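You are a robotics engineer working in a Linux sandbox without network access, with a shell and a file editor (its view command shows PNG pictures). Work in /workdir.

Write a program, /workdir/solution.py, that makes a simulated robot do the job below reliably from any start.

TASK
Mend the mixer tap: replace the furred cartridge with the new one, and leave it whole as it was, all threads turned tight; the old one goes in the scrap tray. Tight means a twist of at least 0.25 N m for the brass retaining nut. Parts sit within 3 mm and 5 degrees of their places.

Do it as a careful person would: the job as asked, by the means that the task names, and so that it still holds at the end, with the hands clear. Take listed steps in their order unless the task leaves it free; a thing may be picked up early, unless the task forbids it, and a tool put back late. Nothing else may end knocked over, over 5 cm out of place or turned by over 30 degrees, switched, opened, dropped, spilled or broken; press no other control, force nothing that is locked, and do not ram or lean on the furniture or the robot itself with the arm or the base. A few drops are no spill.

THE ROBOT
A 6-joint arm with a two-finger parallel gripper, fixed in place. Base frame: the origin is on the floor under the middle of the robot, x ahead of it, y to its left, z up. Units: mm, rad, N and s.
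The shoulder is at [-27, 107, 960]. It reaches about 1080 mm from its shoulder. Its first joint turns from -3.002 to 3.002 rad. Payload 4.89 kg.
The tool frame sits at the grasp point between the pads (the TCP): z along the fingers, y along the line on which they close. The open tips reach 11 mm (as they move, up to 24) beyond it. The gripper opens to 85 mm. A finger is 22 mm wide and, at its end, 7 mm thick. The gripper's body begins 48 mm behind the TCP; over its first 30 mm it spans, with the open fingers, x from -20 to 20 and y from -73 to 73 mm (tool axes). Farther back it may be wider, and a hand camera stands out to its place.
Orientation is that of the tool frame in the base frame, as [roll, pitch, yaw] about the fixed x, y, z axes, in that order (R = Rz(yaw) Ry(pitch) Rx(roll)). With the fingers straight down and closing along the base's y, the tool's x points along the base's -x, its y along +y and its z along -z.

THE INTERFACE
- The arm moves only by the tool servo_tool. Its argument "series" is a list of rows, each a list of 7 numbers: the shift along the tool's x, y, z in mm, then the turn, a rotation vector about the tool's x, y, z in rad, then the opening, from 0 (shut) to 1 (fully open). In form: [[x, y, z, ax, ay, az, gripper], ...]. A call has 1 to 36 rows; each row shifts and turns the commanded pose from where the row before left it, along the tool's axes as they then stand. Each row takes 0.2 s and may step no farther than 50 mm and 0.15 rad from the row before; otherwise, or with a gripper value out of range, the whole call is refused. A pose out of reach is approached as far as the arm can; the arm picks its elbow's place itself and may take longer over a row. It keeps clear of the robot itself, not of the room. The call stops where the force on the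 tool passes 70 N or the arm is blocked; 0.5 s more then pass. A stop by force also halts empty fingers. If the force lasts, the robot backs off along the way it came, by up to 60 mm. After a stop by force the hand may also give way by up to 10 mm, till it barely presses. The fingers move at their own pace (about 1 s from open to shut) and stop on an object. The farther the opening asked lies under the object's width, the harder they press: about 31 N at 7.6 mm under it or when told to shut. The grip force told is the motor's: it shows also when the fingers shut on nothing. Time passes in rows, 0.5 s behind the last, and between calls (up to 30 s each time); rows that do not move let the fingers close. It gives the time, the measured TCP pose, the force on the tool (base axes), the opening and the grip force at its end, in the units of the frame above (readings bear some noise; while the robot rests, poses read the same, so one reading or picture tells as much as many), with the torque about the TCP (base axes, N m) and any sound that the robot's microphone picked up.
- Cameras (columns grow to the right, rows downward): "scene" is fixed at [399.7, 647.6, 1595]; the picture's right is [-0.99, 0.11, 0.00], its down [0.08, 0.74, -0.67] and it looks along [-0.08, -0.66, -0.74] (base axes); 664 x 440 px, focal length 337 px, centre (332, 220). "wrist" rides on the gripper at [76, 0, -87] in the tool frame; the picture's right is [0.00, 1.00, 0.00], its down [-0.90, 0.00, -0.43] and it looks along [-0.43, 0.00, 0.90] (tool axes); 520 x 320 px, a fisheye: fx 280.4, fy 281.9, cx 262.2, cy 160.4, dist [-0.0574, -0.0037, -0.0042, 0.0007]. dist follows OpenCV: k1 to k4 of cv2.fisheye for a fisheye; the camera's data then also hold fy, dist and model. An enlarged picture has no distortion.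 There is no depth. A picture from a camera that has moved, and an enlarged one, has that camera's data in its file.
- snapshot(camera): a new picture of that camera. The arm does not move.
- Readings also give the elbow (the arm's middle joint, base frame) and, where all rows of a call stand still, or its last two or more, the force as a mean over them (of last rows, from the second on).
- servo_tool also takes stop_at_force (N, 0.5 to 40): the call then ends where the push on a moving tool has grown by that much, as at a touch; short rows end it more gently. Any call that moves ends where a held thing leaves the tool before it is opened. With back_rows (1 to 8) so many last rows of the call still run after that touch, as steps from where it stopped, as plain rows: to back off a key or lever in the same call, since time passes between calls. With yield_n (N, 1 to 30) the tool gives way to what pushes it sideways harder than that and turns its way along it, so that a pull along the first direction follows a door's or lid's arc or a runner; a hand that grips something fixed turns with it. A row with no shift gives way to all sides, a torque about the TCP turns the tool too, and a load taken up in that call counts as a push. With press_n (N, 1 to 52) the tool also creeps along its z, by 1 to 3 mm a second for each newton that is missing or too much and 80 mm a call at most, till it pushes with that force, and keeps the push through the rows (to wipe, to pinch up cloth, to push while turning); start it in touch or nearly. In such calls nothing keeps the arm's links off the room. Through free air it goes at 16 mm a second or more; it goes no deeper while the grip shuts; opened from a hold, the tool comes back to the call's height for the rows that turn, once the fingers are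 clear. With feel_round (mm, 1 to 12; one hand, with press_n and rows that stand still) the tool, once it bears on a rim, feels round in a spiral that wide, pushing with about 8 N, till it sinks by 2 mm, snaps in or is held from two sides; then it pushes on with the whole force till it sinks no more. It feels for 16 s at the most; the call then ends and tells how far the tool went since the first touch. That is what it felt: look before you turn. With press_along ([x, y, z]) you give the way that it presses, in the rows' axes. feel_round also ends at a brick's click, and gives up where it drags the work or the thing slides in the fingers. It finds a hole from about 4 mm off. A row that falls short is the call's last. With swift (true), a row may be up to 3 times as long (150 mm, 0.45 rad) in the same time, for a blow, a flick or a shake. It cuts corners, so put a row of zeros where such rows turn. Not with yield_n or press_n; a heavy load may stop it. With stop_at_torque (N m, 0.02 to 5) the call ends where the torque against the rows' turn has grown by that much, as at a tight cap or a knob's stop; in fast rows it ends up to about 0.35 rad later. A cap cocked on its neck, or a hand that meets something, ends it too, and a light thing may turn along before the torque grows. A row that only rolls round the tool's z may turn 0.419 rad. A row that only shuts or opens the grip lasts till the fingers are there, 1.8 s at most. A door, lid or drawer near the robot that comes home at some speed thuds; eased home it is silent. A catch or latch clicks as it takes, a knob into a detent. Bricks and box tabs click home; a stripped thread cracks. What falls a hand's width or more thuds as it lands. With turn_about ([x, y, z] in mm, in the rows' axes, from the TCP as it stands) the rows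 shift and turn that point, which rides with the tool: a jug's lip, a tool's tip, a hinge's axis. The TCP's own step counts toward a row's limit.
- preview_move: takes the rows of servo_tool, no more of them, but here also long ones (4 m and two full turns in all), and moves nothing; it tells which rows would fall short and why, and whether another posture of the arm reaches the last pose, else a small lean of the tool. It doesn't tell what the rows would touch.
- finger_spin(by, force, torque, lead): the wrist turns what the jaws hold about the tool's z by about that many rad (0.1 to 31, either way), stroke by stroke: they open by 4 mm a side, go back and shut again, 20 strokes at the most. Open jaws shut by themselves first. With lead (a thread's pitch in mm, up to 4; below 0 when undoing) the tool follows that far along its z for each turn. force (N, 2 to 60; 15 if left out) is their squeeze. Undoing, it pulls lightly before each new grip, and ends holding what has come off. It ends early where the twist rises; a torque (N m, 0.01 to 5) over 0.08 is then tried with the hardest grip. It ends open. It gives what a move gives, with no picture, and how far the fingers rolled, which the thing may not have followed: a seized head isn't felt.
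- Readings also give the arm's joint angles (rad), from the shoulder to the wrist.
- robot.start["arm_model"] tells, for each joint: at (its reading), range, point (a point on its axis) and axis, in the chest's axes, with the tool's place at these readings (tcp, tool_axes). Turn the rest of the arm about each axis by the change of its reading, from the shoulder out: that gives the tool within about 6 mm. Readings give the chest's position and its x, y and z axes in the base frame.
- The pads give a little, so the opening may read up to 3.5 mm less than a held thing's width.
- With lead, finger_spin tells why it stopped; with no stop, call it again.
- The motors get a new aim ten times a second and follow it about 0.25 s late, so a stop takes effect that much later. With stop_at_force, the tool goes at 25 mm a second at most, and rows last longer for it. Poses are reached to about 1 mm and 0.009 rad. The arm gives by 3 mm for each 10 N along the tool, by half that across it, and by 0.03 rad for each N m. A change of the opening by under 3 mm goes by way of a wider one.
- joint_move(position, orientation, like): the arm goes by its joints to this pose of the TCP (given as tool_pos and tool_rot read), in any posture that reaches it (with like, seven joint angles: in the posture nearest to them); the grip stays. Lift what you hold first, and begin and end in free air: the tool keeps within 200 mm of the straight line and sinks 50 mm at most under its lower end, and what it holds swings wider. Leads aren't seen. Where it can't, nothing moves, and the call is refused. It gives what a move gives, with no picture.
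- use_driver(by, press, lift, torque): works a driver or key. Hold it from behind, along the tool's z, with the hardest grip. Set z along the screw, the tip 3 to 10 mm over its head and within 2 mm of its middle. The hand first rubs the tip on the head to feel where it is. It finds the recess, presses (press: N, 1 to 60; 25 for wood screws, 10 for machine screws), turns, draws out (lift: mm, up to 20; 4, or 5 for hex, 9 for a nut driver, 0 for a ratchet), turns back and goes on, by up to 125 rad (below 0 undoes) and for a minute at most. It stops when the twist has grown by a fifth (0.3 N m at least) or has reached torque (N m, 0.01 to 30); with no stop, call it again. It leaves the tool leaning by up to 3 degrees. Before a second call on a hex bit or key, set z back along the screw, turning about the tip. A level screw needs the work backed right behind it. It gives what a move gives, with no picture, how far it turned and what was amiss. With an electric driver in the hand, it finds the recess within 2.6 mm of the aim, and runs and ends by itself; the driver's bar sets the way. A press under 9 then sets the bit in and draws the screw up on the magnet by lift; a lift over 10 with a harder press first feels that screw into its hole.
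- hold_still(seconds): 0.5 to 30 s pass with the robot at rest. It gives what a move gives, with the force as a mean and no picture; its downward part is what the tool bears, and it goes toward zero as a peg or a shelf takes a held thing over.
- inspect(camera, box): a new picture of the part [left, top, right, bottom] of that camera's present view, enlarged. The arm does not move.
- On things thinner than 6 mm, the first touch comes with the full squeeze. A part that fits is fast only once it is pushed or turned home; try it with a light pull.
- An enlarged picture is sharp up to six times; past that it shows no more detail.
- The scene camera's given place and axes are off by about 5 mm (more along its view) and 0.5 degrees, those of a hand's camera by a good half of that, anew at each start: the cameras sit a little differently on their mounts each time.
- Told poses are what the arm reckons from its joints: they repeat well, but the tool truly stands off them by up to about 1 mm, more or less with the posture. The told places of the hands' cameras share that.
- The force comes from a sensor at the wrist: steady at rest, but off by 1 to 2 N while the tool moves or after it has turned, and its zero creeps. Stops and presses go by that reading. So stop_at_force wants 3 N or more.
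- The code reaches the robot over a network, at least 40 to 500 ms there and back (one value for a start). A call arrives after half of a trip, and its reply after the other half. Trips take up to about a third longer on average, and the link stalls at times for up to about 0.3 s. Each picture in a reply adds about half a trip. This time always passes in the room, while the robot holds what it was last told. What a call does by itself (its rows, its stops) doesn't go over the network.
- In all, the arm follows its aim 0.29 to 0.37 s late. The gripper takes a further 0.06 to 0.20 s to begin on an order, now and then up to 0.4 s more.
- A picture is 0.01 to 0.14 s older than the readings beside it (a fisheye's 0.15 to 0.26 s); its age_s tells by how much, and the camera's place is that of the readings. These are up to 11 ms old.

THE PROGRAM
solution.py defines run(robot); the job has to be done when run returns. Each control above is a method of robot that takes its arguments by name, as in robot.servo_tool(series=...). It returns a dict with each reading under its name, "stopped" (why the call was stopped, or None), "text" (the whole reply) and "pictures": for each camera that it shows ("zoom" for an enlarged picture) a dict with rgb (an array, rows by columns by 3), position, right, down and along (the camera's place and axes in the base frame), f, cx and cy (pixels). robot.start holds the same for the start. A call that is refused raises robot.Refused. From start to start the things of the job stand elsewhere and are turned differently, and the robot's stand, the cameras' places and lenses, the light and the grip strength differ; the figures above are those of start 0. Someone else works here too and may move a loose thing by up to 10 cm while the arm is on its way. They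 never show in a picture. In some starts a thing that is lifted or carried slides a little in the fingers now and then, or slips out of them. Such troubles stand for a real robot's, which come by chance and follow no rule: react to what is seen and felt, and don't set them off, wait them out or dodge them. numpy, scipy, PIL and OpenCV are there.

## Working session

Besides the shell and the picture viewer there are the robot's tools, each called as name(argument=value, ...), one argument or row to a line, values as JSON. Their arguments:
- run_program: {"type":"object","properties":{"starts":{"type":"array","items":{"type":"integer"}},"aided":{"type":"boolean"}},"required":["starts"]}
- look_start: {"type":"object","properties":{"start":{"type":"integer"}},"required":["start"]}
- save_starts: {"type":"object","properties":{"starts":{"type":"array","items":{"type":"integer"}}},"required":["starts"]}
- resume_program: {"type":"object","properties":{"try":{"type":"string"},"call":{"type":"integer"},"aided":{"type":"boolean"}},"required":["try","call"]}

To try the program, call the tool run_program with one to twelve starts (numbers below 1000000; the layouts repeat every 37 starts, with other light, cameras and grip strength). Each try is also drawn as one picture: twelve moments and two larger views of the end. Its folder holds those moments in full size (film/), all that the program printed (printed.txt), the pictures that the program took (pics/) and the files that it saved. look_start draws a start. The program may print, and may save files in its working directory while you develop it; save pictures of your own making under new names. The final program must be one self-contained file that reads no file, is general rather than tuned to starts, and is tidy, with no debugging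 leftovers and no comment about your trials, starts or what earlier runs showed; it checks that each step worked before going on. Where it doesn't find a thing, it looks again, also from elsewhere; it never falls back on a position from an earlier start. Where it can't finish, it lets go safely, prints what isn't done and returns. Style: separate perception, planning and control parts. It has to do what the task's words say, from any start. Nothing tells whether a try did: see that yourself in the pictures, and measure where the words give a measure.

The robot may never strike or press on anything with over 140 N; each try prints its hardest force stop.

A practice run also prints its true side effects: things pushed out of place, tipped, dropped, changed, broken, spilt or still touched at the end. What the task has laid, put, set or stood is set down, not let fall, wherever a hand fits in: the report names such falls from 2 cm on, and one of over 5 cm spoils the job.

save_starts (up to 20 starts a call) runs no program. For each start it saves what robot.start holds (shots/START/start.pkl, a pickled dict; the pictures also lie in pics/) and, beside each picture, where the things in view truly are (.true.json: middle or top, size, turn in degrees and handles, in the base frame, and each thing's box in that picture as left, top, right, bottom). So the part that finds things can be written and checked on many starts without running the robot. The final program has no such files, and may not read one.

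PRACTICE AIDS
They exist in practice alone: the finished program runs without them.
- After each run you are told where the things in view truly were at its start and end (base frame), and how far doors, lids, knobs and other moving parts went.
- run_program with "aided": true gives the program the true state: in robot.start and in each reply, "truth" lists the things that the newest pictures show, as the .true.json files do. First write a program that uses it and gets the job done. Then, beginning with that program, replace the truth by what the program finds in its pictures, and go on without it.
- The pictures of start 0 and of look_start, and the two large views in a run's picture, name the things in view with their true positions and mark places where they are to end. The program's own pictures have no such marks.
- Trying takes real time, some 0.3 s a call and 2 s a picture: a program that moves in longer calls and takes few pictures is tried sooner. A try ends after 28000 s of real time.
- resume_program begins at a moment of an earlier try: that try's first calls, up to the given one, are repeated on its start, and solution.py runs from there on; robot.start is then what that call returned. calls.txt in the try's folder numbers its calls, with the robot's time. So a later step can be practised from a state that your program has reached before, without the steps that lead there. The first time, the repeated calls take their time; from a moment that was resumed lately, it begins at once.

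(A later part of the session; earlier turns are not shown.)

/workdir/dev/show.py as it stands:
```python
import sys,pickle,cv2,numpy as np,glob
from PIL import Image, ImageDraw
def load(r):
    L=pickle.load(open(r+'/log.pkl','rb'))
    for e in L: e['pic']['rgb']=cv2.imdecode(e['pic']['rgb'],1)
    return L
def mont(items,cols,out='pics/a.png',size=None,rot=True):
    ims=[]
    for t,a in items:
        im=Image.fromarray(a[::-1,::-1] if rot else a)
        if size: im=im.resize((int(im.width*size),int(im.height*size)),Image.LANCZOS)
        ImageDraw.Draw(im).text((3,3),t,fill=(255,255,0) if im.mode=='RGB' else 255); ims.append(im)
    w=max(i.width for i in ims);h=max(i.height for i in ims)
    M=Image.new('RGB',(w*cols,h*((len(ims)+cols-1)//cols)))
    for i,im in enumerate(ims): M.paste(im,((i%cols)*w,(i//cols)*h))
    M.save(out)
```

```bash
cd /workdir/dev; cat src/50_control.py
```

```text
# ======================================================================================================
# Control
# ======================================================================================================

class Arm:
    """Moves, grips and pictures. Every move is reckoned from the pose last measured."""

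    def __init__(self, robot):
        self.robot = robot
        self.mount = np.eye(4)
        self.opening = FULL_OPENING
        self.holding = None   # the width of what the fingers should be holding
        self.sounds = ''
        self._read(robot.start)
        self.first_pose = self.pose

    def _read(self, reply):
        self.pose = shift(*reply['tool_pos'])
        self.pose[:3, :3] = Rotation.from_euler('xyz', reply['tool_rot']).as_matrix()
        self.width = reply['width']
        self.force = np.array(reply['ft_force'])
        self.twist = reply['torque'][2]
        self.sounds += str(reply.get('heard') or '')

    def send(self, steps, still=0, **options):
        """Run these steps; tells whether one of the asked-for stops ended them."""
        rows = [[*map(float, step), self.opening / FULL_OPENING] for step in [*steps, *np.zeros((still, 6))]]
        for first in range(0, len(rows), 36):
            reply = self.robot.servo_tool(series=rows[first:first + 36], **options)
            self._read(reply)
            stopped = reply['stopped'] or ''
            if self.holding and self.width < self.holding - 8:
                raise Setback('the part has slipped from the fingers')
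            if 'left the tool' in stopped:
                if self.holding:
                    raise Setback('the part has slipped from the fingers')
            elif stopped and options:
                return True
            elif stopped or 'out of reach' in reply['text']:
                raise Setback(f'the arm was held up ({stopped or "out of reach"})')
        return False

    def follow(self, poses, step=40, **options):
        steps = []
        for start, end in zip([self.pose, *poses], poses):
            change = inverse(start) @ end
            spin = rotation_vector(change)
            count = int(max(length(place(change)) / step, length(spin) / 0.149)) + 1
            steps += [np.r_[apply(turn(*-spin * n / count), place(change)), spin] / count for n in range(count)]
        return self.send(steps, **options)

    def move(self, goal, step=40, **options):
        return self.follow([goal], step, **options)

    def near(self, goal, distance, angle):
        error = inverse(self.pose) @ goal
        return length(place(error)) < distance and length(rotation_vector(error)) < angle

    def settle(self, goal):
        """Take out what is left of the arm's error."""
        for _ in range(2):
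            if not self.near(goal, 0.4, 0.005):
                self.move(goal, 5, still=1)

    def feel(self, goal, force=5, step=4):
        """Move gently toward the goal; tells whether something was touched on the way."""
        return self.move(goal, step, stop_at_force=force)

    def advance(self, distance):
        self.send([(0, 0, distance, 0, 0, 0)], still=2)

    def roll(self, angle, advance=0.0, step=0.35, **options):
        """Turn about the tool's axis, clockwise as seen from the wrist."""
        count = int(abs(angle) / step) + 1
        return self.send([(0, 0, advance / count, 0, 0, angle / count)] * count, still=1, **options)

    def press(self, force, wiggle=0.0, **options):
        rolls = np.diff(wiggle * np.sin(np.linspace(0, 2 * np.pi, 25))) if wiggle else ()
        self.send([(0, 0, 0, 0, 0, roll) for roll in rolls], still=4 if wiggle else 16, press_n=force, **options)

    def open(self, opening=FULL_OPENING):
        self.holding = None
        self.opening = min(opening, FULL_OPENING)
        self.send([], still=1)

    def grip(self, width):
        self.opening = width - 15
        self.send([], still=1)
        if not -4 < self.width - width < 3:
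            raise Setback(f'the fingers closed to {self.width:.0f} mm on a part of {width:.0f} mm')
        self.holding = width

    def view(self, picture):
        hand = Mesh(*[block(*spans) for spans in hand_boxes(self.width + 1)])
        return View(picture, self.mount, [(hand, self.pose)])

    def snapshot(self):
        return self.view(self.robot.snapshot(camera='wrist')['pictures']['wrist'])

    def close_up(self, point, radius):
        """An enlarged picture of what lies within a radius of the point."""
        lens = View(self.robot.start['pictures']['wrist'], self.mount)
        lens.told = self.pose @ inverse(self.first_pose) @ lens.told
        half = int(np.clip(radius * lens.pixels_per_mm(point), 44, lens.size.min() / 2))
        corner = np.clip(np.round(lens.project(point)) - half, 0, lens.size - 2 * half)
        reply = self.robot.inspect(camera='wrist', box=[int(edge) for edge in (*corner, *corner + 2 * half)])
        return self.view(reply['pictures']['zoom'])


class Handler:
    """Carries parts about, and keeps the world up to date as it does."""

    def __init__(self, arm, world, planner):
        self.arm, self.world, self.planner = arm, world, planner

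    def travel(self, goal):
        arm = self.arm
        step = 20 if self.world.held else 35
        route = self.planner.route(arm.pose, goal, max(arm.width, arm.opening), step)
        if not arm.near(route[0], 3, 0.03):
            arm.move(route[0], step)
        arm.follow(route[1:], step + 10, still=1)
        if not arm.near(goal, 2, 0.02):
            arm.move(goal, step, still=1)

    def rise(self, height):
        """Go straight up to this height over the board, or as far toward it as the arm reaches."""
        climb = min(self.world.level + height - self.arm.pose[2, 3], self.planner.posture(self.arm.pose).headroom)
        if climb > 2:
            self.arm.move(shift(z=climb) @ self.arm.pose, 20)

    def close_on(self, pose, grasp):
        """Bring the fingers round a part in this pose and shut them."""
        tool = pose @ grasp.in_part
        self.arm.opening = grasp.opening
        self.travel(drawn_back(tool))
        if self.arm.feel(drawn_back(tool, 1), step=5):
            raise Setback('the fingers met something on their way to a part')
        self.arm.settle(tool)
        self.arm.grip(grasp.width)

    def take_over(self, part, in_hand):
        self.world.fitted.pop(part, None)
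        self.world.loose.pop(part, None)
        self.world.held, self.world.in_hand = part, in_hand

    def pick(self, part, grasp):
        pose = self.world.loose[part]
        self.close_on(pose, grasp)
        self.take_over(part, inverse(self.arm.pose) @ pose)
        lift = min(part.entry + 10, self.planner.posture(self.arm.pose).headroom)
        self.arm.move(shift(z=lift) @ self.arm.pose, 5)

    def let_go(self, opening):
        """Open the fingers and draw them back; a part that was held is taken to be where it was let go."""
        arm, world = self.arm, self.world
        if world.held:
            world.loose[world.held] = arm.pose @ world.in_hand
            world.held = world.in_hand = None
        arm.open(opening)
        for distance in (55, 35, 15):
            if self.planner.posture(drawn_back(arm.pose, distance)).possible:
                arm.move(drawn_back(arm.pose, distance), 15)
                break

    def set_down(self, pose, opening):
        """Lower the held part into this pose until the surface bears it."""
        arm, world = self.arm, self.world
        part, tool = world.held, pose @ inverse(world.in_hand)
        self.travel(shift(z=50) @ tool)
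        touched = arm.feel(shift(z=5) @ tool, step=5) or arm.feel(shift(z=-12) @ tool, force=4, step=1.5)
        if not touched or arm.pose[2, 3] > tool[2, 3] + 9:
            world.bumps.append(at_height(levelled(pose), world.level))
            arm.move(shift(z=50) @ tool, 15)
            return False
        self.let_go(opening)
        world.loose[part] = pose
        return True

    def touch_board(self, point):
        """The height of the board's face, felt with the shut fingertips."""
        tool = moved_to(self.world.tap @ FINGERS_DOWN, point + fingertips(0) * UP)
        self.arm.opening = 0.0
        self.travel(shift(z=40) @ tool)
        if self.arm.feel(shift(z=14) @ tool, step=5) or not self.arm.feel(shift(z=-14) @ tool, force=4, step=1):
            raise Setback('the board was not felt where it was seen')
        level = self.arm.pose[2, 3] - fingertips(0)
        self.arm.move(shift(z=CRUISE + 15) @ tool)
        self.arm.opening = FULL_OPENING
        return level


class Fitter:
    """The work at the tap: pulling off, pushing on, unscrewing and tightening."""

    STROKE = 240 * DEG
    TIGHT = 0.42          # N m: well over the 0.25 asked for, well under what turns the tap on the board
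    WIND_UP = 14 * DEG    # the nut turns this much between bearing on its seat and being tight

    def __init__(self, arm, world, planner, handler):
        self.arm, self.world, self.planner, self.handler = arm, world, planner, handler

    def clear_height(self, part):
        """How far over its seat a part is clear of the tap."""
        top = DOME.seat if part in (OLD, NEW) else OLD.seat + OLD.mesh.corners[:, 2].max()
        return top + 17 - part.seat

    def take_off(self, part):
        arm = self.arm
        pose = self.world.tap @ self.world.fitted[part]
        grasp = usual_grasp(part)
        if part is NUT:
            self.unscrew(pose, grasp)
        else:
            self.handler.close_on(pose, grasp)
        self.handler.take_over(part, inverse(grasp.in_part))
        arm.move(drawn_back(arm.pose, 8), 2)
        arm.move(at_height(arm.pose, (pose @ grasp.in_part)[2, 3] + self.clear_height(part)), 6)

    def stroke_start(self, pose, grasp, way):
        """The nut's pose, by whichever of its flats leaves the wrist a whole stroke to turn (1 is clockwise)."""
        def off_centre(option):
            return abs(self.planner.posture(option @ grasp.in_part).roll + way * self.STROKE / 2)

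        return min(spun(pose, 2 * np.pi, NUT.period), key=off_centre)

    def turn_nut(self, angle, step, limit):
        """Turn the gripped nut along its thread; tells whether the twist rose to the limit."""
        return self.arm.roll(angle, THREAD_PITCH * angle / (2 * np.pi), step, stop_at_torque=limit)

    def wind_back(self, first, opening, rise=0.0):
        """Open the fingers and roll back to where the stroke began, at the height that the nut has reached."""
        arm = self.arm
        arm.open(opening)
        goal = at_height(first, first[2, 3] + rise)
        arm.roll(self.planner.posture(goal).roll - self.planner.posture(arm.pose).roll, arm.pose[2, 3] - goal[2, 3])
        arm.settle(goal)
        arm.grip(NUT.width)

    def unscrew(self, pose, grasp):
        arm = self.arm
        pose = self.stroke_start(pose, grasp, -1)
        self.handler.close_on(pose, grasp)
        lead = THREAD_PITCH * self.STROKE / (2 * np.pi)
        left = THREAD_PITCH * THREAD_TURNS - (pose[2, 3] - self.world.seat(NUT)[2, 3])
        for stroke in range(1, 10):
            arm.advance(-1)
            if self.turn_nut(-self.STROKE / 2, 0.2, 0.7) or self.turn_nut(-self.STROKE / 2, 0.25, 0.7):
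                raise Setback('the nut does not turn')
            if stroke * lead > left - 1:
                height = arm.pose[2, 3]
                arm.advance(-2.5)
                if arm.pose[2, 3] > height + 1.5:
                    return
                arm.advance(2.5)
            self.wind_back(pose @ grasp.in_part, grasp.opening, min(stroke * lead, left))
        raise Setback('the nut does not come off')

    def push_on(self, part, seat):
        """Lower the held part onto its seat and press it home."""
        arm = self.arm
        home = self.planner.fitting_pose(part, self.world.in_hand, seat)
        mouth = shift(z=part.entry + 3) @ home
        if arm.feel(mouth):
            raise Setback(f'the {part.name} met something over the tap')
        arm.settle(mouth)
        arm.sounds = ''
        arm.feel(shift(z=-3) @ home, step=2)
        allowed = 1.2 + (THREAD_PITCH * THREAD_TURNS if part is NUT else 0)
        for options in ({}, {'wiggle': 4 * DEG}, {'feel_round': 2}):
            arm.press(part.press, **options)
            if arm.pose[2, 3] < home[2, 3] + allowed:
                return
        raise Setback(f'the {part.name} does not go home')

    def screw_on(self, pose):
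        """Run the nut, which lies on the start of its thread in this pose, down to its seat, and tighten it."""
        arm, grasp = self.arm, usual_grasp(NUT)
        pose = self.stroke_start(pose, grasp, 1)
        first = pose @ grasp.in_part
        self.handler.close_on(pose, grasp)
        free_run, turned = THREAD_TURNS * 2 * np.pi - 25 * DEG, 0.0
        for _ in range(9):
            arm.advance(1.2)
            end = turned + self.STROKE
            while turned < end - 0.01:
                brisk = turned < free_run - 0.01
                angle = min(end - turned, min(free_run - turned, self.STROKE / 2) if brisk else 1.0)
                if self.turn_nut(angle, *((0.15, 0.3) if brisk else (0.03, 0.18))):
                    return self.tighten(grasp)
                turned += angle
            self.wind_back(first, grasp.opening, -THREAD_PITCH * min(turned / (2 * np.pi), THREAD_TURNS))
        raise Setback('the nut does not catch its thread')

    def tighten(self, grasp):
        """Twist on in small steps, measuring against what the wrist reads with the fingers open."""
        arm = self.arm
        arm.open(grasp.opening)
        flats = np.round(self.planner.posture(arm.pose).roll / NUT.period)
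        arm.roll(-flats * NUT.period - 2 * DEG)
        arm.settle(self.world.seat(NUT) @ turn(z=heading(arm.pose) - heading(self.world.tap)) @ grasp.in_part)
        slack = arm.twist
        arm.grip(NUT.width)
        for _ in range(25):
            arm.roll(0.025)
            if arm.twist - slack > self.TIGHT:
                return arm.twist - slack
        raise Setback('the nut does not get tight')


class Lookout:
    """Takes the camera to where things can be seen, and enters what it finds in the world."""

    def __init__(self, arm, world, planner, handler):
        self.arm, self.world, self.planner, self.handler = arm, world, planner, handler
        self.first_overview = []

    def look_from(self, tool):
        self.arm.opening = FULL_OPENING
        self.handler.travel(tool)

    def overview_poses(self, frame):
        poses = []
        for aside in (0, 170, -170):
            options = (frame @ shift(ahead, aside, 380) @ FINGERS_DOWN for ahead in (210, 250, 170, 300, 120, 360))
            poses += itertools.islice((pose for pose in options if self.planner.posture(pose).possible), 1)
        return poses

    def glide(self, goal):
        """Move high over the table, before anything is known about what stands on it."""
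        self.arm.follow(self.planner.between(self.arm.pose, goal, 35)[1:], 45, still=1)
        return self.arm.snapshot()

    def find_tap(self):
        """Find the board and the tap on it, looking round from the height at which the arm starts."""
        arm, world = self.arm, self.world
        pictures = arm.robot.start['pictures']
        views = [View(pictures['scene']), arm.view(pictures['wrist'])]
        height = arm.pose[2, 3]
        for bearing in (None, 0.0, -0.7, 0.7):
            if bearing is not None:
                views.append(self.glide(turn(z=bearing) @ shift(520, 0, height) @ turn(z=np.pi) @ FINGERS_DOWN))
            board = find_board(views, np.arange(600, 901, 20))
            for pose in self.overview_poses(at_height(board, height - 380))[:1]:
                views.append(self.glide(pose))
            board = find_board(views[-1:] * 2 + views, board[2, 3] + np.arange(-60, 61, 10))
            view = arm.close_up(apply(board, (20, 0, 100)), 150)
            fit = fit_tap([view], world.tap_mesh(), board, 50, (0, 4, -4), range(-24, 25, 8), UPRIGHT)
            if fit.quality > 0.45:
                world.board = world.tap = levelled(fit.pose)
                return
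        raise Trouble('the tap is nowhere to be seen')

    def calibrate(self):
        """Learn how the hand camera sits from the lever's dots, and its height by touching the board."""
        arm, world = self.arm, self.world
        lever, sightings = world.seat(LEVER), []
        for ahead, aside, height, roll in ((130, 50, 320, 0), (130, -50, 320, 0), (40, 0, 275, 0),
                                           (0, 0, 240, -1.9), (0, 0, 240, 0), (0, 0, 240, 1.9)):
            tool = lever @ shift(ahead, aside, height - LEVER.seat) @ turn(z=roll) @ FINGERS_DOWN
            self.look_from(shift(z=min(0, self.planner.posture(tool).headroom)) @ tool)
            view = arm.close_up(apply(lever, (6, 0, 33)), 45)
            dots = find_dots(view, lever, 15)
            if dots is not None:
                sightings.append((view, dots))
                arm.mount, lever, misfits = solve_mount(sightings, world.seat(LEVER))
        if len(sightings) < 5 or np.sort(misfits)[4] > 0.7:
            raise Setback('the dots on the lever were not seen well')
        world.board = world.tap = lever @ shift(z=-LEVER.seat)
        spot = self.planner.parking(DOME, np.eye(4), usual_grasp(DOME))
        if spot is None:
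            raise Setback('the board has no free place within reach')
        error = self.handler.touch_board(place(spot)) - world.level
        arm.mount = shift(*error * sightings[-1][0].told[2, :3]) @ arm.mount
        for view in self.first_overview + [view for view, _ in sightings]:
            view.mount = arm.mount
        world.board = world.tap = shift(z=error) @ world.tap

    def overview(self):
        views = []
        for pose in self.overview_poses(self.world.board):
            self.look_from(pose)
            views.append(self.arm.snapshot())
        return views

    def survey(self, views):
        """Enter the leaflet and the tray as these views show them."""
        world = self.world
        tap = [(world.tap_mesh(), world.tap)]
        world.leaflet = find_leaflet(views, world.board, tap)
        world.tray = find_tray(views, world.level, tap)

    def check_tray(self):
        """Look at the tray from where the hand is, and from farther off if it is not seen."""
        world = self.world
        for pose in [None, *self.overview_poses(world.board)]:
            if pose is not None:
                self.handler.travel(pose)
            load = [(world.held.mesh, self.arm.pose @ world.in_hand)] if world.held else []
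            tray = find_tray([self.arm.snapshot()], world.level, [(world.tap_mesh(), world.tap)] + load)
            if tray is not None:
                world.tray = tray
                return
        raise Setback('the scrap tray is not to be seen')

    def check_tap(self, part=None):
        """Measure where the tap stands, and how the given part sits on it (None if it is not there)."""
        world = self.world
        screens = [(part.mesh, world.seat(part))] if part else []
        mesh = world.tap_mesh(without=part)
        for _ in range(2):
            self.look_from(world.tap @ shift(z=235) @ FINGERS_DOWN)
            view = self.arm.close_up(apply(world.tap, (8, 0, 140)), 62)
            fit = fit_tap([view], mesh, world.tap, 8, screens=screens)
            if fit.quality < GOOD_FIT:
                fit = fit_tap([view], mesh, world.tap, 25, range(-24, 25, 3), screens=screens)
            if fit.quality > 0.45:
                world.tap = levelled(at_height(fit.pose, world.level))
                break
            fit = fit_tap(self.overview(), mesh, world.tap, 120, range(-40, 41, 4), screens=screens)
            if fit.quality > 0.35:
                world.tap = levelled(at_height(fit.pose, world.level))
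        else:
            raise Setback('the tap is not seen clearly')
        if part is None:
            return None
        fit = fit_on_tap(view, part, world.seat(part), [(mesh, world.tap)])
        return inverse(world.tap) @ fit.pose if convincing(part, fit) else None

    def look_at(self, point, radius, apart_from=None):
        tool = self.planner.viewpoint(point, heading(self.world.tap), apart_from)
        if tool is None:
            return None
        self.look_from(tool)
        return self.arm.close_up(point, radius)

    def examine(self, part, point, guesses, reach, believed=None):
        """Look for a part round a point; gives its pose, or None."""
        screens = self.world.meshes()
        view = self.look_at(point, part.mesh.radius + 40)
        if view is None:
            return None
        if believed is not None and lean(believed) < 3 * DEG:
            fit = fit_standing(view, part, believed, screens)
            if convincing(part, fit):
                return fit.pose
        fits = search([view], part.mesh, guesses, reach, screens=screens, keep=8)
        rough = best_of(view, part, fits, screens)
        if rough.quality < 0.25:
            return None
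        middle = apply(rough.pose, part.mesh.middle)
        second = self.look_at(middle, part.mesh.radius + 25, apart_from=view.eye)
        fit = fit_anyhow([view, second] if second else [view], part, fits[:5], screens)
        apart = self.world.things().gap(as_balls(apply(fit.pose, part.mesh.middle)[None])) > 0
        return fit.pose if convincing(part, fit) and (apart or reach < 20) else None

    def leads(self, part, last):
        """Points at which a part may lie: where it last was, what stands out in an overview, then all round."""
        world = self.world
        if last is not None:
            yield last
        for fresh in (False, True) if last is None else (True,):
            views = self.overview() if fresh else self.first_overview
            masks = [tinted(view.log, part.tint) for view in views] if part is NEW else [
                changed(view, earlier, world.level) for view, earlier in zip(views, self.first_overview)]
            known = [(mesh, pose) for mesh, pose in world.meshes() if mesh not in (BODY_MESH, TRAY_MESH)]
            masks = [mask & ~silhouettes(view, [*view.screens, *known, (TAP_TOP, world.tap)])
                     for view, mask in zip(views, masks)]
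            points = patches(views, masks, world.level + 12)
            yield from itertools.islice((p for p in points if length(p - place(world.tap)) < 600), 5)
        for x, y in itertools.product((160, 40, -110), (-240, -120, 0, 120, 240)):
            yield apply(world.board, (x, y, 0))

    def locate(self, part):
        """Find a part that is loose, wherever it has got to."""
        world = self.world
        believed = world.loose.pop(part, None)
        last = None if believed is None else apply(believed, part.mesh.middle)
        pose = None
        if last is not None and length((last - place(world.tap))[:2]) < 50 and last[2] > world.level + part.seat:
            perched = [guess @ shift(z=above) for guess in spun(world.seat(part), part.period)
                       for above in range(0, 41, 5)]
            pose = self.examine(part, apply(world.seat(part), (0, 0, 25)), perched, 10)
        leads = self.leads(part, last)
        while pose is None:
            point = next(leads, None)
            if point is None:
                raise Trouble(f'the {part.name} is nowhere to be seen')
            point = world.surface_under(point)
            pose = self.examine(part, point + UP * part.mesh.middle[2], ways_to_lie(part, point), 50, believed)
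            believed = None
        world.loose[part] = pose
```

```bash
cd /workdir/dev; cat src/60_job.py; cat wrap.py; cat ed.py; cat tr.sh; cat core.py
```

```text
# ======================================================================================================
# The job
# ======================================================================================================

class Job:
    ATTEMPTS = 6

    def __init__(self, robot):
        shoulder = np.add(robot.start['chest position'], robot.start['arm_model']['point'][0])
        self.arm = Arm(robot)
        self.world = World()
        self.planner = Planner(self.world, shoulder)
        self.handler = Handler(self.arm, self.world, self.planner)
        self.fitter = Fitter(self.arm, self.world, self.planner, self.handler)
        self.lookout = Lookout(self.arm, self.world, self.planner, self.handler)

    def steps(self):
        return ([('find the tap', self.lookout.find_tap), ('measure the workplace', self.measure),
                 ('stand the new cartridge ready', functools.partial(self.make_ready, NEW))]
                + [(f'take off the {part.name}', functools.partial(self.remove, part))
                   for part in (LEVER, RING, DOME, NUT)]
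                + [('put the furred cartridge in the scrap tray', self.scrap)]
                + [(f'fit the {part.name}', functools.partial(self.install, part))
                   for part in (NEW, NUT, DOME, RING, LEVER)]
                + [('see that the furred cartridge is still in the tray', self.scrap)])

    def measure(self):
        lookout = self.lookout
        lookout.first_overview = lookout.overview()
        lookout.survey(lookout.first_overview)
        self.world.bumps = [shift(*next(lookout.leads(NEW, None))[:2], self.world.level)]
        lookout.calibrate()
        self.world.bumps = []
        lookout.survey(lookout.first_overview)

    def put_down(self, choose_pose, opening):
        """Set the held part down in the pose that is chosen, choosing anew if something is in the way."""
        part = self.world.held
        for _ in range(3):
            pose = choose_pose()
            if pose is not None and self.handler.set_down(pose, opening):
                return
        raise Setback(f'there is no free place for the {part.name}')

    def grasp_in_use(self):
        return Grasp(inverse(self.world.in_hand), self.world.held.width, self.world.held.width + 16)

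    def park(self, attitude=np.eye(4)):
        part, grasp = self.world.held, self.grasp_in_use()
        self.put_down(lambda: self.planner.parking(part, attitude, grasp), grasp.opening)

    def make_ready(self, part):
        """See to it that a loose part stands where it can be gripped from above; gives that grasp."""
        for _ in range(6):
            self.lookout.locate(part)
            grasp = self.planner.fitting_grasp(part)
            if grasp:
                return grasp
            grasp, pose = self.planner.regrasp(part)
            self.handler.pick(part, grasp)
            if not self.handler.set_down(pose, grasp.opening):
                self.park(pose)
        raise Setback(f'the {part.name} does not stay on its foot')

    def lift_off(self, part):
        sits = self.lookout.check_tap(part)
        if sits is None:
            raise Setback(f'the {part.name} is not seen on the tap')
        raised = sits[2, 3] if sits[2, 3] > part.seat + 1.5 else part.seat
        self.world.fitted[part] = shift(z=raised) @ turn(z=wrap(heading(sits), part.period))
        self.fitter.take_off(part)

    def remove(self, part):
        if part in self.world.fitted:
            self.lift_off(part)
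            self.park()
        grasp = self.make_ready(part)
        if self.world.loose[part][2, 3] > self.world.level + 2:
            self.handler.pick(part, grasp)
            self.park()
            self.make_ready(part)

    def scrap(self):
        world = self.world
        if OLD in world.fitted:
            self.lift_off(OLD)
        else:
            self.lookout.locate(OLD)
            if world.in_tray(OLD):
                return
            self.handler.pick(OLD, self.make_ready(OLD))
        grasp = self.grasp_in_use()
        if world.tray is not None:
            pose = self.planner.tray_pose(OLD, grasp)
            if pose is not None:
                tool = pose @ grasp.in_part
                self.handler.travel(shift(z=min(CRUISE, self.planner.posture(tool).headroom)) @ tool)
        self.lookout.check_tray()
        self.put_down(lambda: self.planner.tray_pose(OLD, grasp), grasp.opening)
        self.lookout.locate(OLD)
        if not world.in_tray(OLD):
            raise Setback('the furred cartridge is not in the tray')

    def install(self, part):
        arm, world = self.arm, self.world
        if part in world.fitted:
            self.remove(part)
        self.handler.pick(part, self.make_ready(part))
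        seat = world.seat(part)
        if part is NUT:
            seat = seat @ turn(z=Fitter.WIND_UP)
        if part is LEVER:
            seat = seat @ turn(z=wrap(heading(world.fitted[NEW]), NEW.period))
        self.handler.travel(shift(z=self.fitter.clear_height(part))
                            @ self.planner.fitting_pose(part, world.in_hand, seat))
        view = arm.close_up(apply(arm.pose @ world.in_hand, (0, 0, part.mesh.middle[2])), 50)
        fit = fit_held(view, part, arm.pose, world.in_hand)
        if not convincing(part, fit):
            raise Setback(f'the {part.name} is not seen clearly in the fingers')
        world.in_hand = inverse(arm.pose) @ fit.pose
        if lean(FINGERS_DOWN @ world.in_hand) > 8 * DEG:
            raise Setback(f'the {part.name} has swung in the fingers')
        self.fitter.push_on(part, seat)
        self.handler.let_go(part.width + 16)
        world.fitted[part] = inverse(world.tap) @ at_height(seat, world.loose.pop(part)[2, 3])
        if part is NUT:
            sits = self.lookout.check_tap(part)
            if sits is None:
                raise Setback('the nut is not seen on its thread')
            twist = self.fitter.screw_on(world.tap @ shift(z=sits[2, 3]) @ turn(z=heading(sits)))
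            print(f'The nut was tightened to {twist:.2f} N m.')
        sits = self.lookout.check_tap(part)
        if sits is None or not well_seated(part, sits):
            raise Setback(f'the {part.name} does not sit right')
        world.fitted[part] = shift(z=part.seat) @ turn(z=heading(sits))

    def recover(self):
        """Get the hand empty and clear after a setback."""
        arm, world = self.arm, self.world
        if world.board is None:
            return
        try:
            arm.send([], still=6)
            if world.held:
                self.handler.rise(arm.pose[2, 3] - world.level + 45)
                self.park()
        except Setback as setback:
            print(f'While clearing the hand: {setback}.')
        self.handler.let_go(max(arm.opening, arm.width + 16))

    def attempt(self, name, action):
        for _ in range(self.ATTEMPTS):
            try:
                return action()
            except Setback as setback:
                print(f'Setback ({name}): {setback}.')
                self.recover()
        raise Trouble('it went wrong too often')

    def run(self):
        steps = self.steps()
        try:
            while steps:
                self.attempt(*steps[0])
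                print(f'Done: {steps.pop(0)[0]}.')
            self.handler.rise(260)
        except (Trouble, Setback, self.arm.robot.Refused) as trouble:
            print(f'Stopped: {trouble}. Not done: ' + '; '.join(name for name, _ in steps) + '.')


def run(robot):
    Job(robot).run()


# ---------------- development tracing (not part of the final program)
import pickle as _pk, time as _tm, traceback as _tb
np.set_printoptions(precision=1, suppress=True, linewidth=200)
_LOG = []; _OUT = []; _J = [None]; _LASTT = {}
def _p(*a): _OUT.append(' '.join(str(x) for x in a))
_print = print
def print(*a): _p('>>>', *a)
def _ps(T):
    if T is None: return 'None'
    w = _J[0].world
    L = inverse(w.board) @ T if w.board is not None else T
    return f'{place(T)} b{place(L)} h{heading(L)/DEG:.1f} l{lean(T)/DEG:.1f}'
def _fmt(v):
    if isinstance(v, Part): return v.name
    if isinstance(v, Fit): return f'Fit({_ps(v.pose)} q={v.quality:.2f} seen={v.seen:.0f})'
    if isinstance(v, Grasp): return f'Grasp({place(v.in_part)} z{v.in_part[:3,2].round(2).tolist()} y{v.in_part[:3,1].round(2).tolist()} {v.opening:.0f})'
    if isinstance(v, np.ndarray): return _ps(v) if v.shape == (4, 4) and length(place(v)) > 400 else (f'{place(v)} r{rotation_vector(v)/DEG}' if v.shape == (4, 4) else str(v.ravel()[:8]))
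    if isinstance(v, tuple): return '(' + ', '.join(map(_fmt, v)) + ')'
    if isinstance(v, float): return f'{v:.2f}'
    if v is None or isinstance(v, (bool, int, str, np.bool_)): return str(v)
    return '.'
def _trace(owner, name):
    f = owner[name] if isinstance(owner, dict) else getattr(owner, name)
    def g(*a, **k):
        t = _tm.process_time(); r = f(*a, **k)
        _p(f'  * {name}', *[x.name for x in a if isinstance(x, Part)], '->', _fmt(r), f'{_tm.process_time()-t:.1f}s')
        if isinstance(r, Fit) and _LOG: _LOG[-1].setdefault('fits', []).append((name, ([x.name for x in a if isinstance(x, Part)] + ['tap'])[0], r.pose, r.quality))
        return r
    owner.__setitem__(name, g) if isinstance(owner, dict) else setattr(owner, name, g)
for _n in 'find_board find_leaflet find_tray solve_mount fit_standing fit_anyhow fit_held fit_on_tap fit_tap fit_roughly'.split():
    if _n in globals(): _trace(globals(), _n)
for _c, _ns in ((Planner, 'fitting_grasp regrasp parking tray_pose'), (Lookout, 'check_tap examine'), (Handler, 'touch_board')):
    for _n in _ns.split(): _trace(_c, _n)
class _Proxy:
    def __init__(s, robot): s._r = robot; s.start = robot.start; s.Refused = robot.Refused; s._log('start', {}, robot.start)
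    def _log(s, name, kw, d):
        e = dict(d); e['pictures'] = {c: dict(p, rgb=cv2.imencode('.png', p['rgb'])[1]) for c, p in (d.get('pictures') or {}).items()}
        w = _J[0].world if _J[0] else None
        st = None if w is None else dict(board=w.board, tap=w.tap, tray=w.tray, leaflet=w.leaflet, fitted={p.name: v for p, v in w.fitted.items()}, loose={p.name: v for p, v in w.loose.items()}, held=w.held and w.held.name, in_hand=w.in_hand, mount=_J[0].arm.mount, pose=_J[0].arm.pose, width=_J[0].arm.width, opening=_J[0].arm.opening)
        _LOG.append(dict(name=name, kw=kw, reply=e, state=st))
        who = '/'.join([f.name for f in _tb.extract_stack()[:-2] if f.name not in ('g', 'send', 'follow', 'move', '<lambda>')][-2:])
        if name == 'servo_tool':
            S = np.array(kw['series']); o = {k: v for k, v in kw.items() if k != 'series'}
            _p(f"[{len(_LOG)-1}] {who} n{len(S)} {o or ''} t={d['clock']} p={d['tool_pos']} F={d['ft_force']} Tz={d['torque'][2]} w={d['width']} j6={d['joint angles'][-1]}", d.get('heard') or '', (d['stopped'] or '')[:110], 'OUT OF REACH' if 'out of reach' in d['text'] else '')
        else: _p(f'[{len(_LOG)-1}] {who} {name}')
        for t in d.get('truth') or []:
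            if 'centre' in t and name != 'servo_tool':
                k = (t['centre'], t['yaw'], t['tilt'])
                if _LASTT.get(t['name']) != k: _LASTT[t['name']] = k; _p('     TRUE', t['name'], *k, t['foot_top_z'])
    def __getattr__(s, name):
        def call(**kw):
            d = getattr(s._r, name)(**kw); s._log(name, kw, d); return d
        return call
def _main(job): job.run()
def run(robot):
    try:
        _J[0] = Job(_Proxy(robot)); _main(_J[0])
    except BaseException: _p('>>> CRASH', _tb.format_exc())
    finally:
        _pk.dump(_LOG, open('log.pkl', 'wb')); open('trace.txt', 'w').write('\n'.join(_OUT) + '\n')
        for l in _OUT:
            if l.startswith('>>>') and not l.startswith('>>> Done'): _print(l[-900:])
        _print('calls', len(_LOG), 'cpu', round(_tm.process_time()))
import glob
def sub(a,b,f=None):
    fs=[x for x in ([f] if f else sorted(glob.glob('/workdir/dev/src/*.py'))) if a in open(x).read()]
    assert len(fs)==1,(len(fs),a); s=open(fs[0]).read(); assert s.count(a)==1,(s.count(a),a); open(fs[0],'w').write(s.replace(a,b))
def repl(name,text):
    """replace a whole def (by its 'def name(' line) with text"""
    hits=[]
    for f in sorted(glob.glob('/workdir/dev/src/*.py')):
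        L=open(f).read().split('\n')
        hits+=[(f,L,i) for i,l in enumerate(L) if l.strip().startswith(f'def {name}(')]
    assert len(hits)==1,(name,len(hits)); f,L,i=hits[0]; ind=len(L[i])-len(L[i].lstrip()); j=i+1
    while j<len(L) and (not L[j].strip() or len(L[j])-len(L[j].lstrip())>ind): j+=1
    if text.strip():
        while not L[j-1].strip(): j-=1
        L[i:j]=text.strip('\n').split('\n')
    else: L[i:j]=[]
    open(f,'w').write('\n'.join(L))
if __name__=='__main__':
    import sys
    for name in sys.argv[1:]:
      for f in sorted(glob.glob('/workdir/dev/src/*.py')):
        L=open(f).read().split('\n')
        for i,l in enumerate(L):
            if l.strip().startswith((f'def {name}(',f'class {name}:')):
                ind=len(l)-len(l.lstrip()); j=i+1
                while j<len(L) and (not L[j].strip() or len(L[j])-len(L[j].lstrip())>ind): j+=1
                print('\n'.join(L[i:j]).rstrip()+'\n')
#!/bin/bash
# tr.sh RUN from to   (call numbers)
awk -v a=${2:-0} -v b=${3:-99999} '{ if (match($0,/^\[[0-9]+\]/)) n=substr($0,2,RLENGTH-2)+0; if (n>=a && n<=b) print }' /workdir/runs/$1/trace.txt | sed -e "s/{'stop_at_force': \([0-9.]*\)}/F\1/" -e "s/{'stop_at_torque': \([0-9.]*\)}/T\1/" -e 's/stopped in row \([0-9]*\).*as was asked.*/STOP\1/' -e 's/, / /g' -e 's/  */ /g' | cut -c1-${W:-200}
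import sys,glob,pickle,os
sys.path.insert(0,'/workdir/dev')
for _f in sorted(glob.glob('/workdir/dev/src/*.py')): exec(compile(open(_f).read(),_f,'exec'))
from show import load,mont
np.set_printoptions(precision=2,suppress=True,linewidth=190)
NM=dict(lever='tap lever',ring='heat limiter ring',dome='chrome dome cover',nut='brass retaining nut',old='furred cartridge',new='new cartridge')
def draw(view,items,img=None,crop=None):
    img=view.rgb.copy() if img is None else img
    allp=[]
    for mesh,pose,*sc in items:
        o=Outline(view,mesh,pose,sc[0] if sc else (),spacing=2.0); w=o.nearest_edges(pose,0.6)[1]
        for p,q in zip(o.pixels(pose),w):
            cv2.circle(img,tuple(np.round(p*16).astype(int)),14,(0,255,0) if q>.4 else (255,0,255),-1,cv2.LINE_AA,4); allp.append(p)
    if crop and allp:
        allp=np.array(allp); c=(allp.min(0)+allp.max(0))/2; h=(allp.max(0)-allp.min(0)).max()/2+14; k=crop/2/h
        img=cv2.warpAffine(img,np.array([[k,0,crop/2-k*c[0]],[0,k,crop/2-k*c[1]]]),(crop,crop),flags=cv2.INTER_CUBIC)
    return img
def toolpose(e):
    T=np.eye(4); T[:3,:3]=e['R']; T[:3,3]=e['p']; return T
def tr(e,n):
    for t in e['truth']:
        if t['name']==NM.get(n,n) and 'centre' in t: return t
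```

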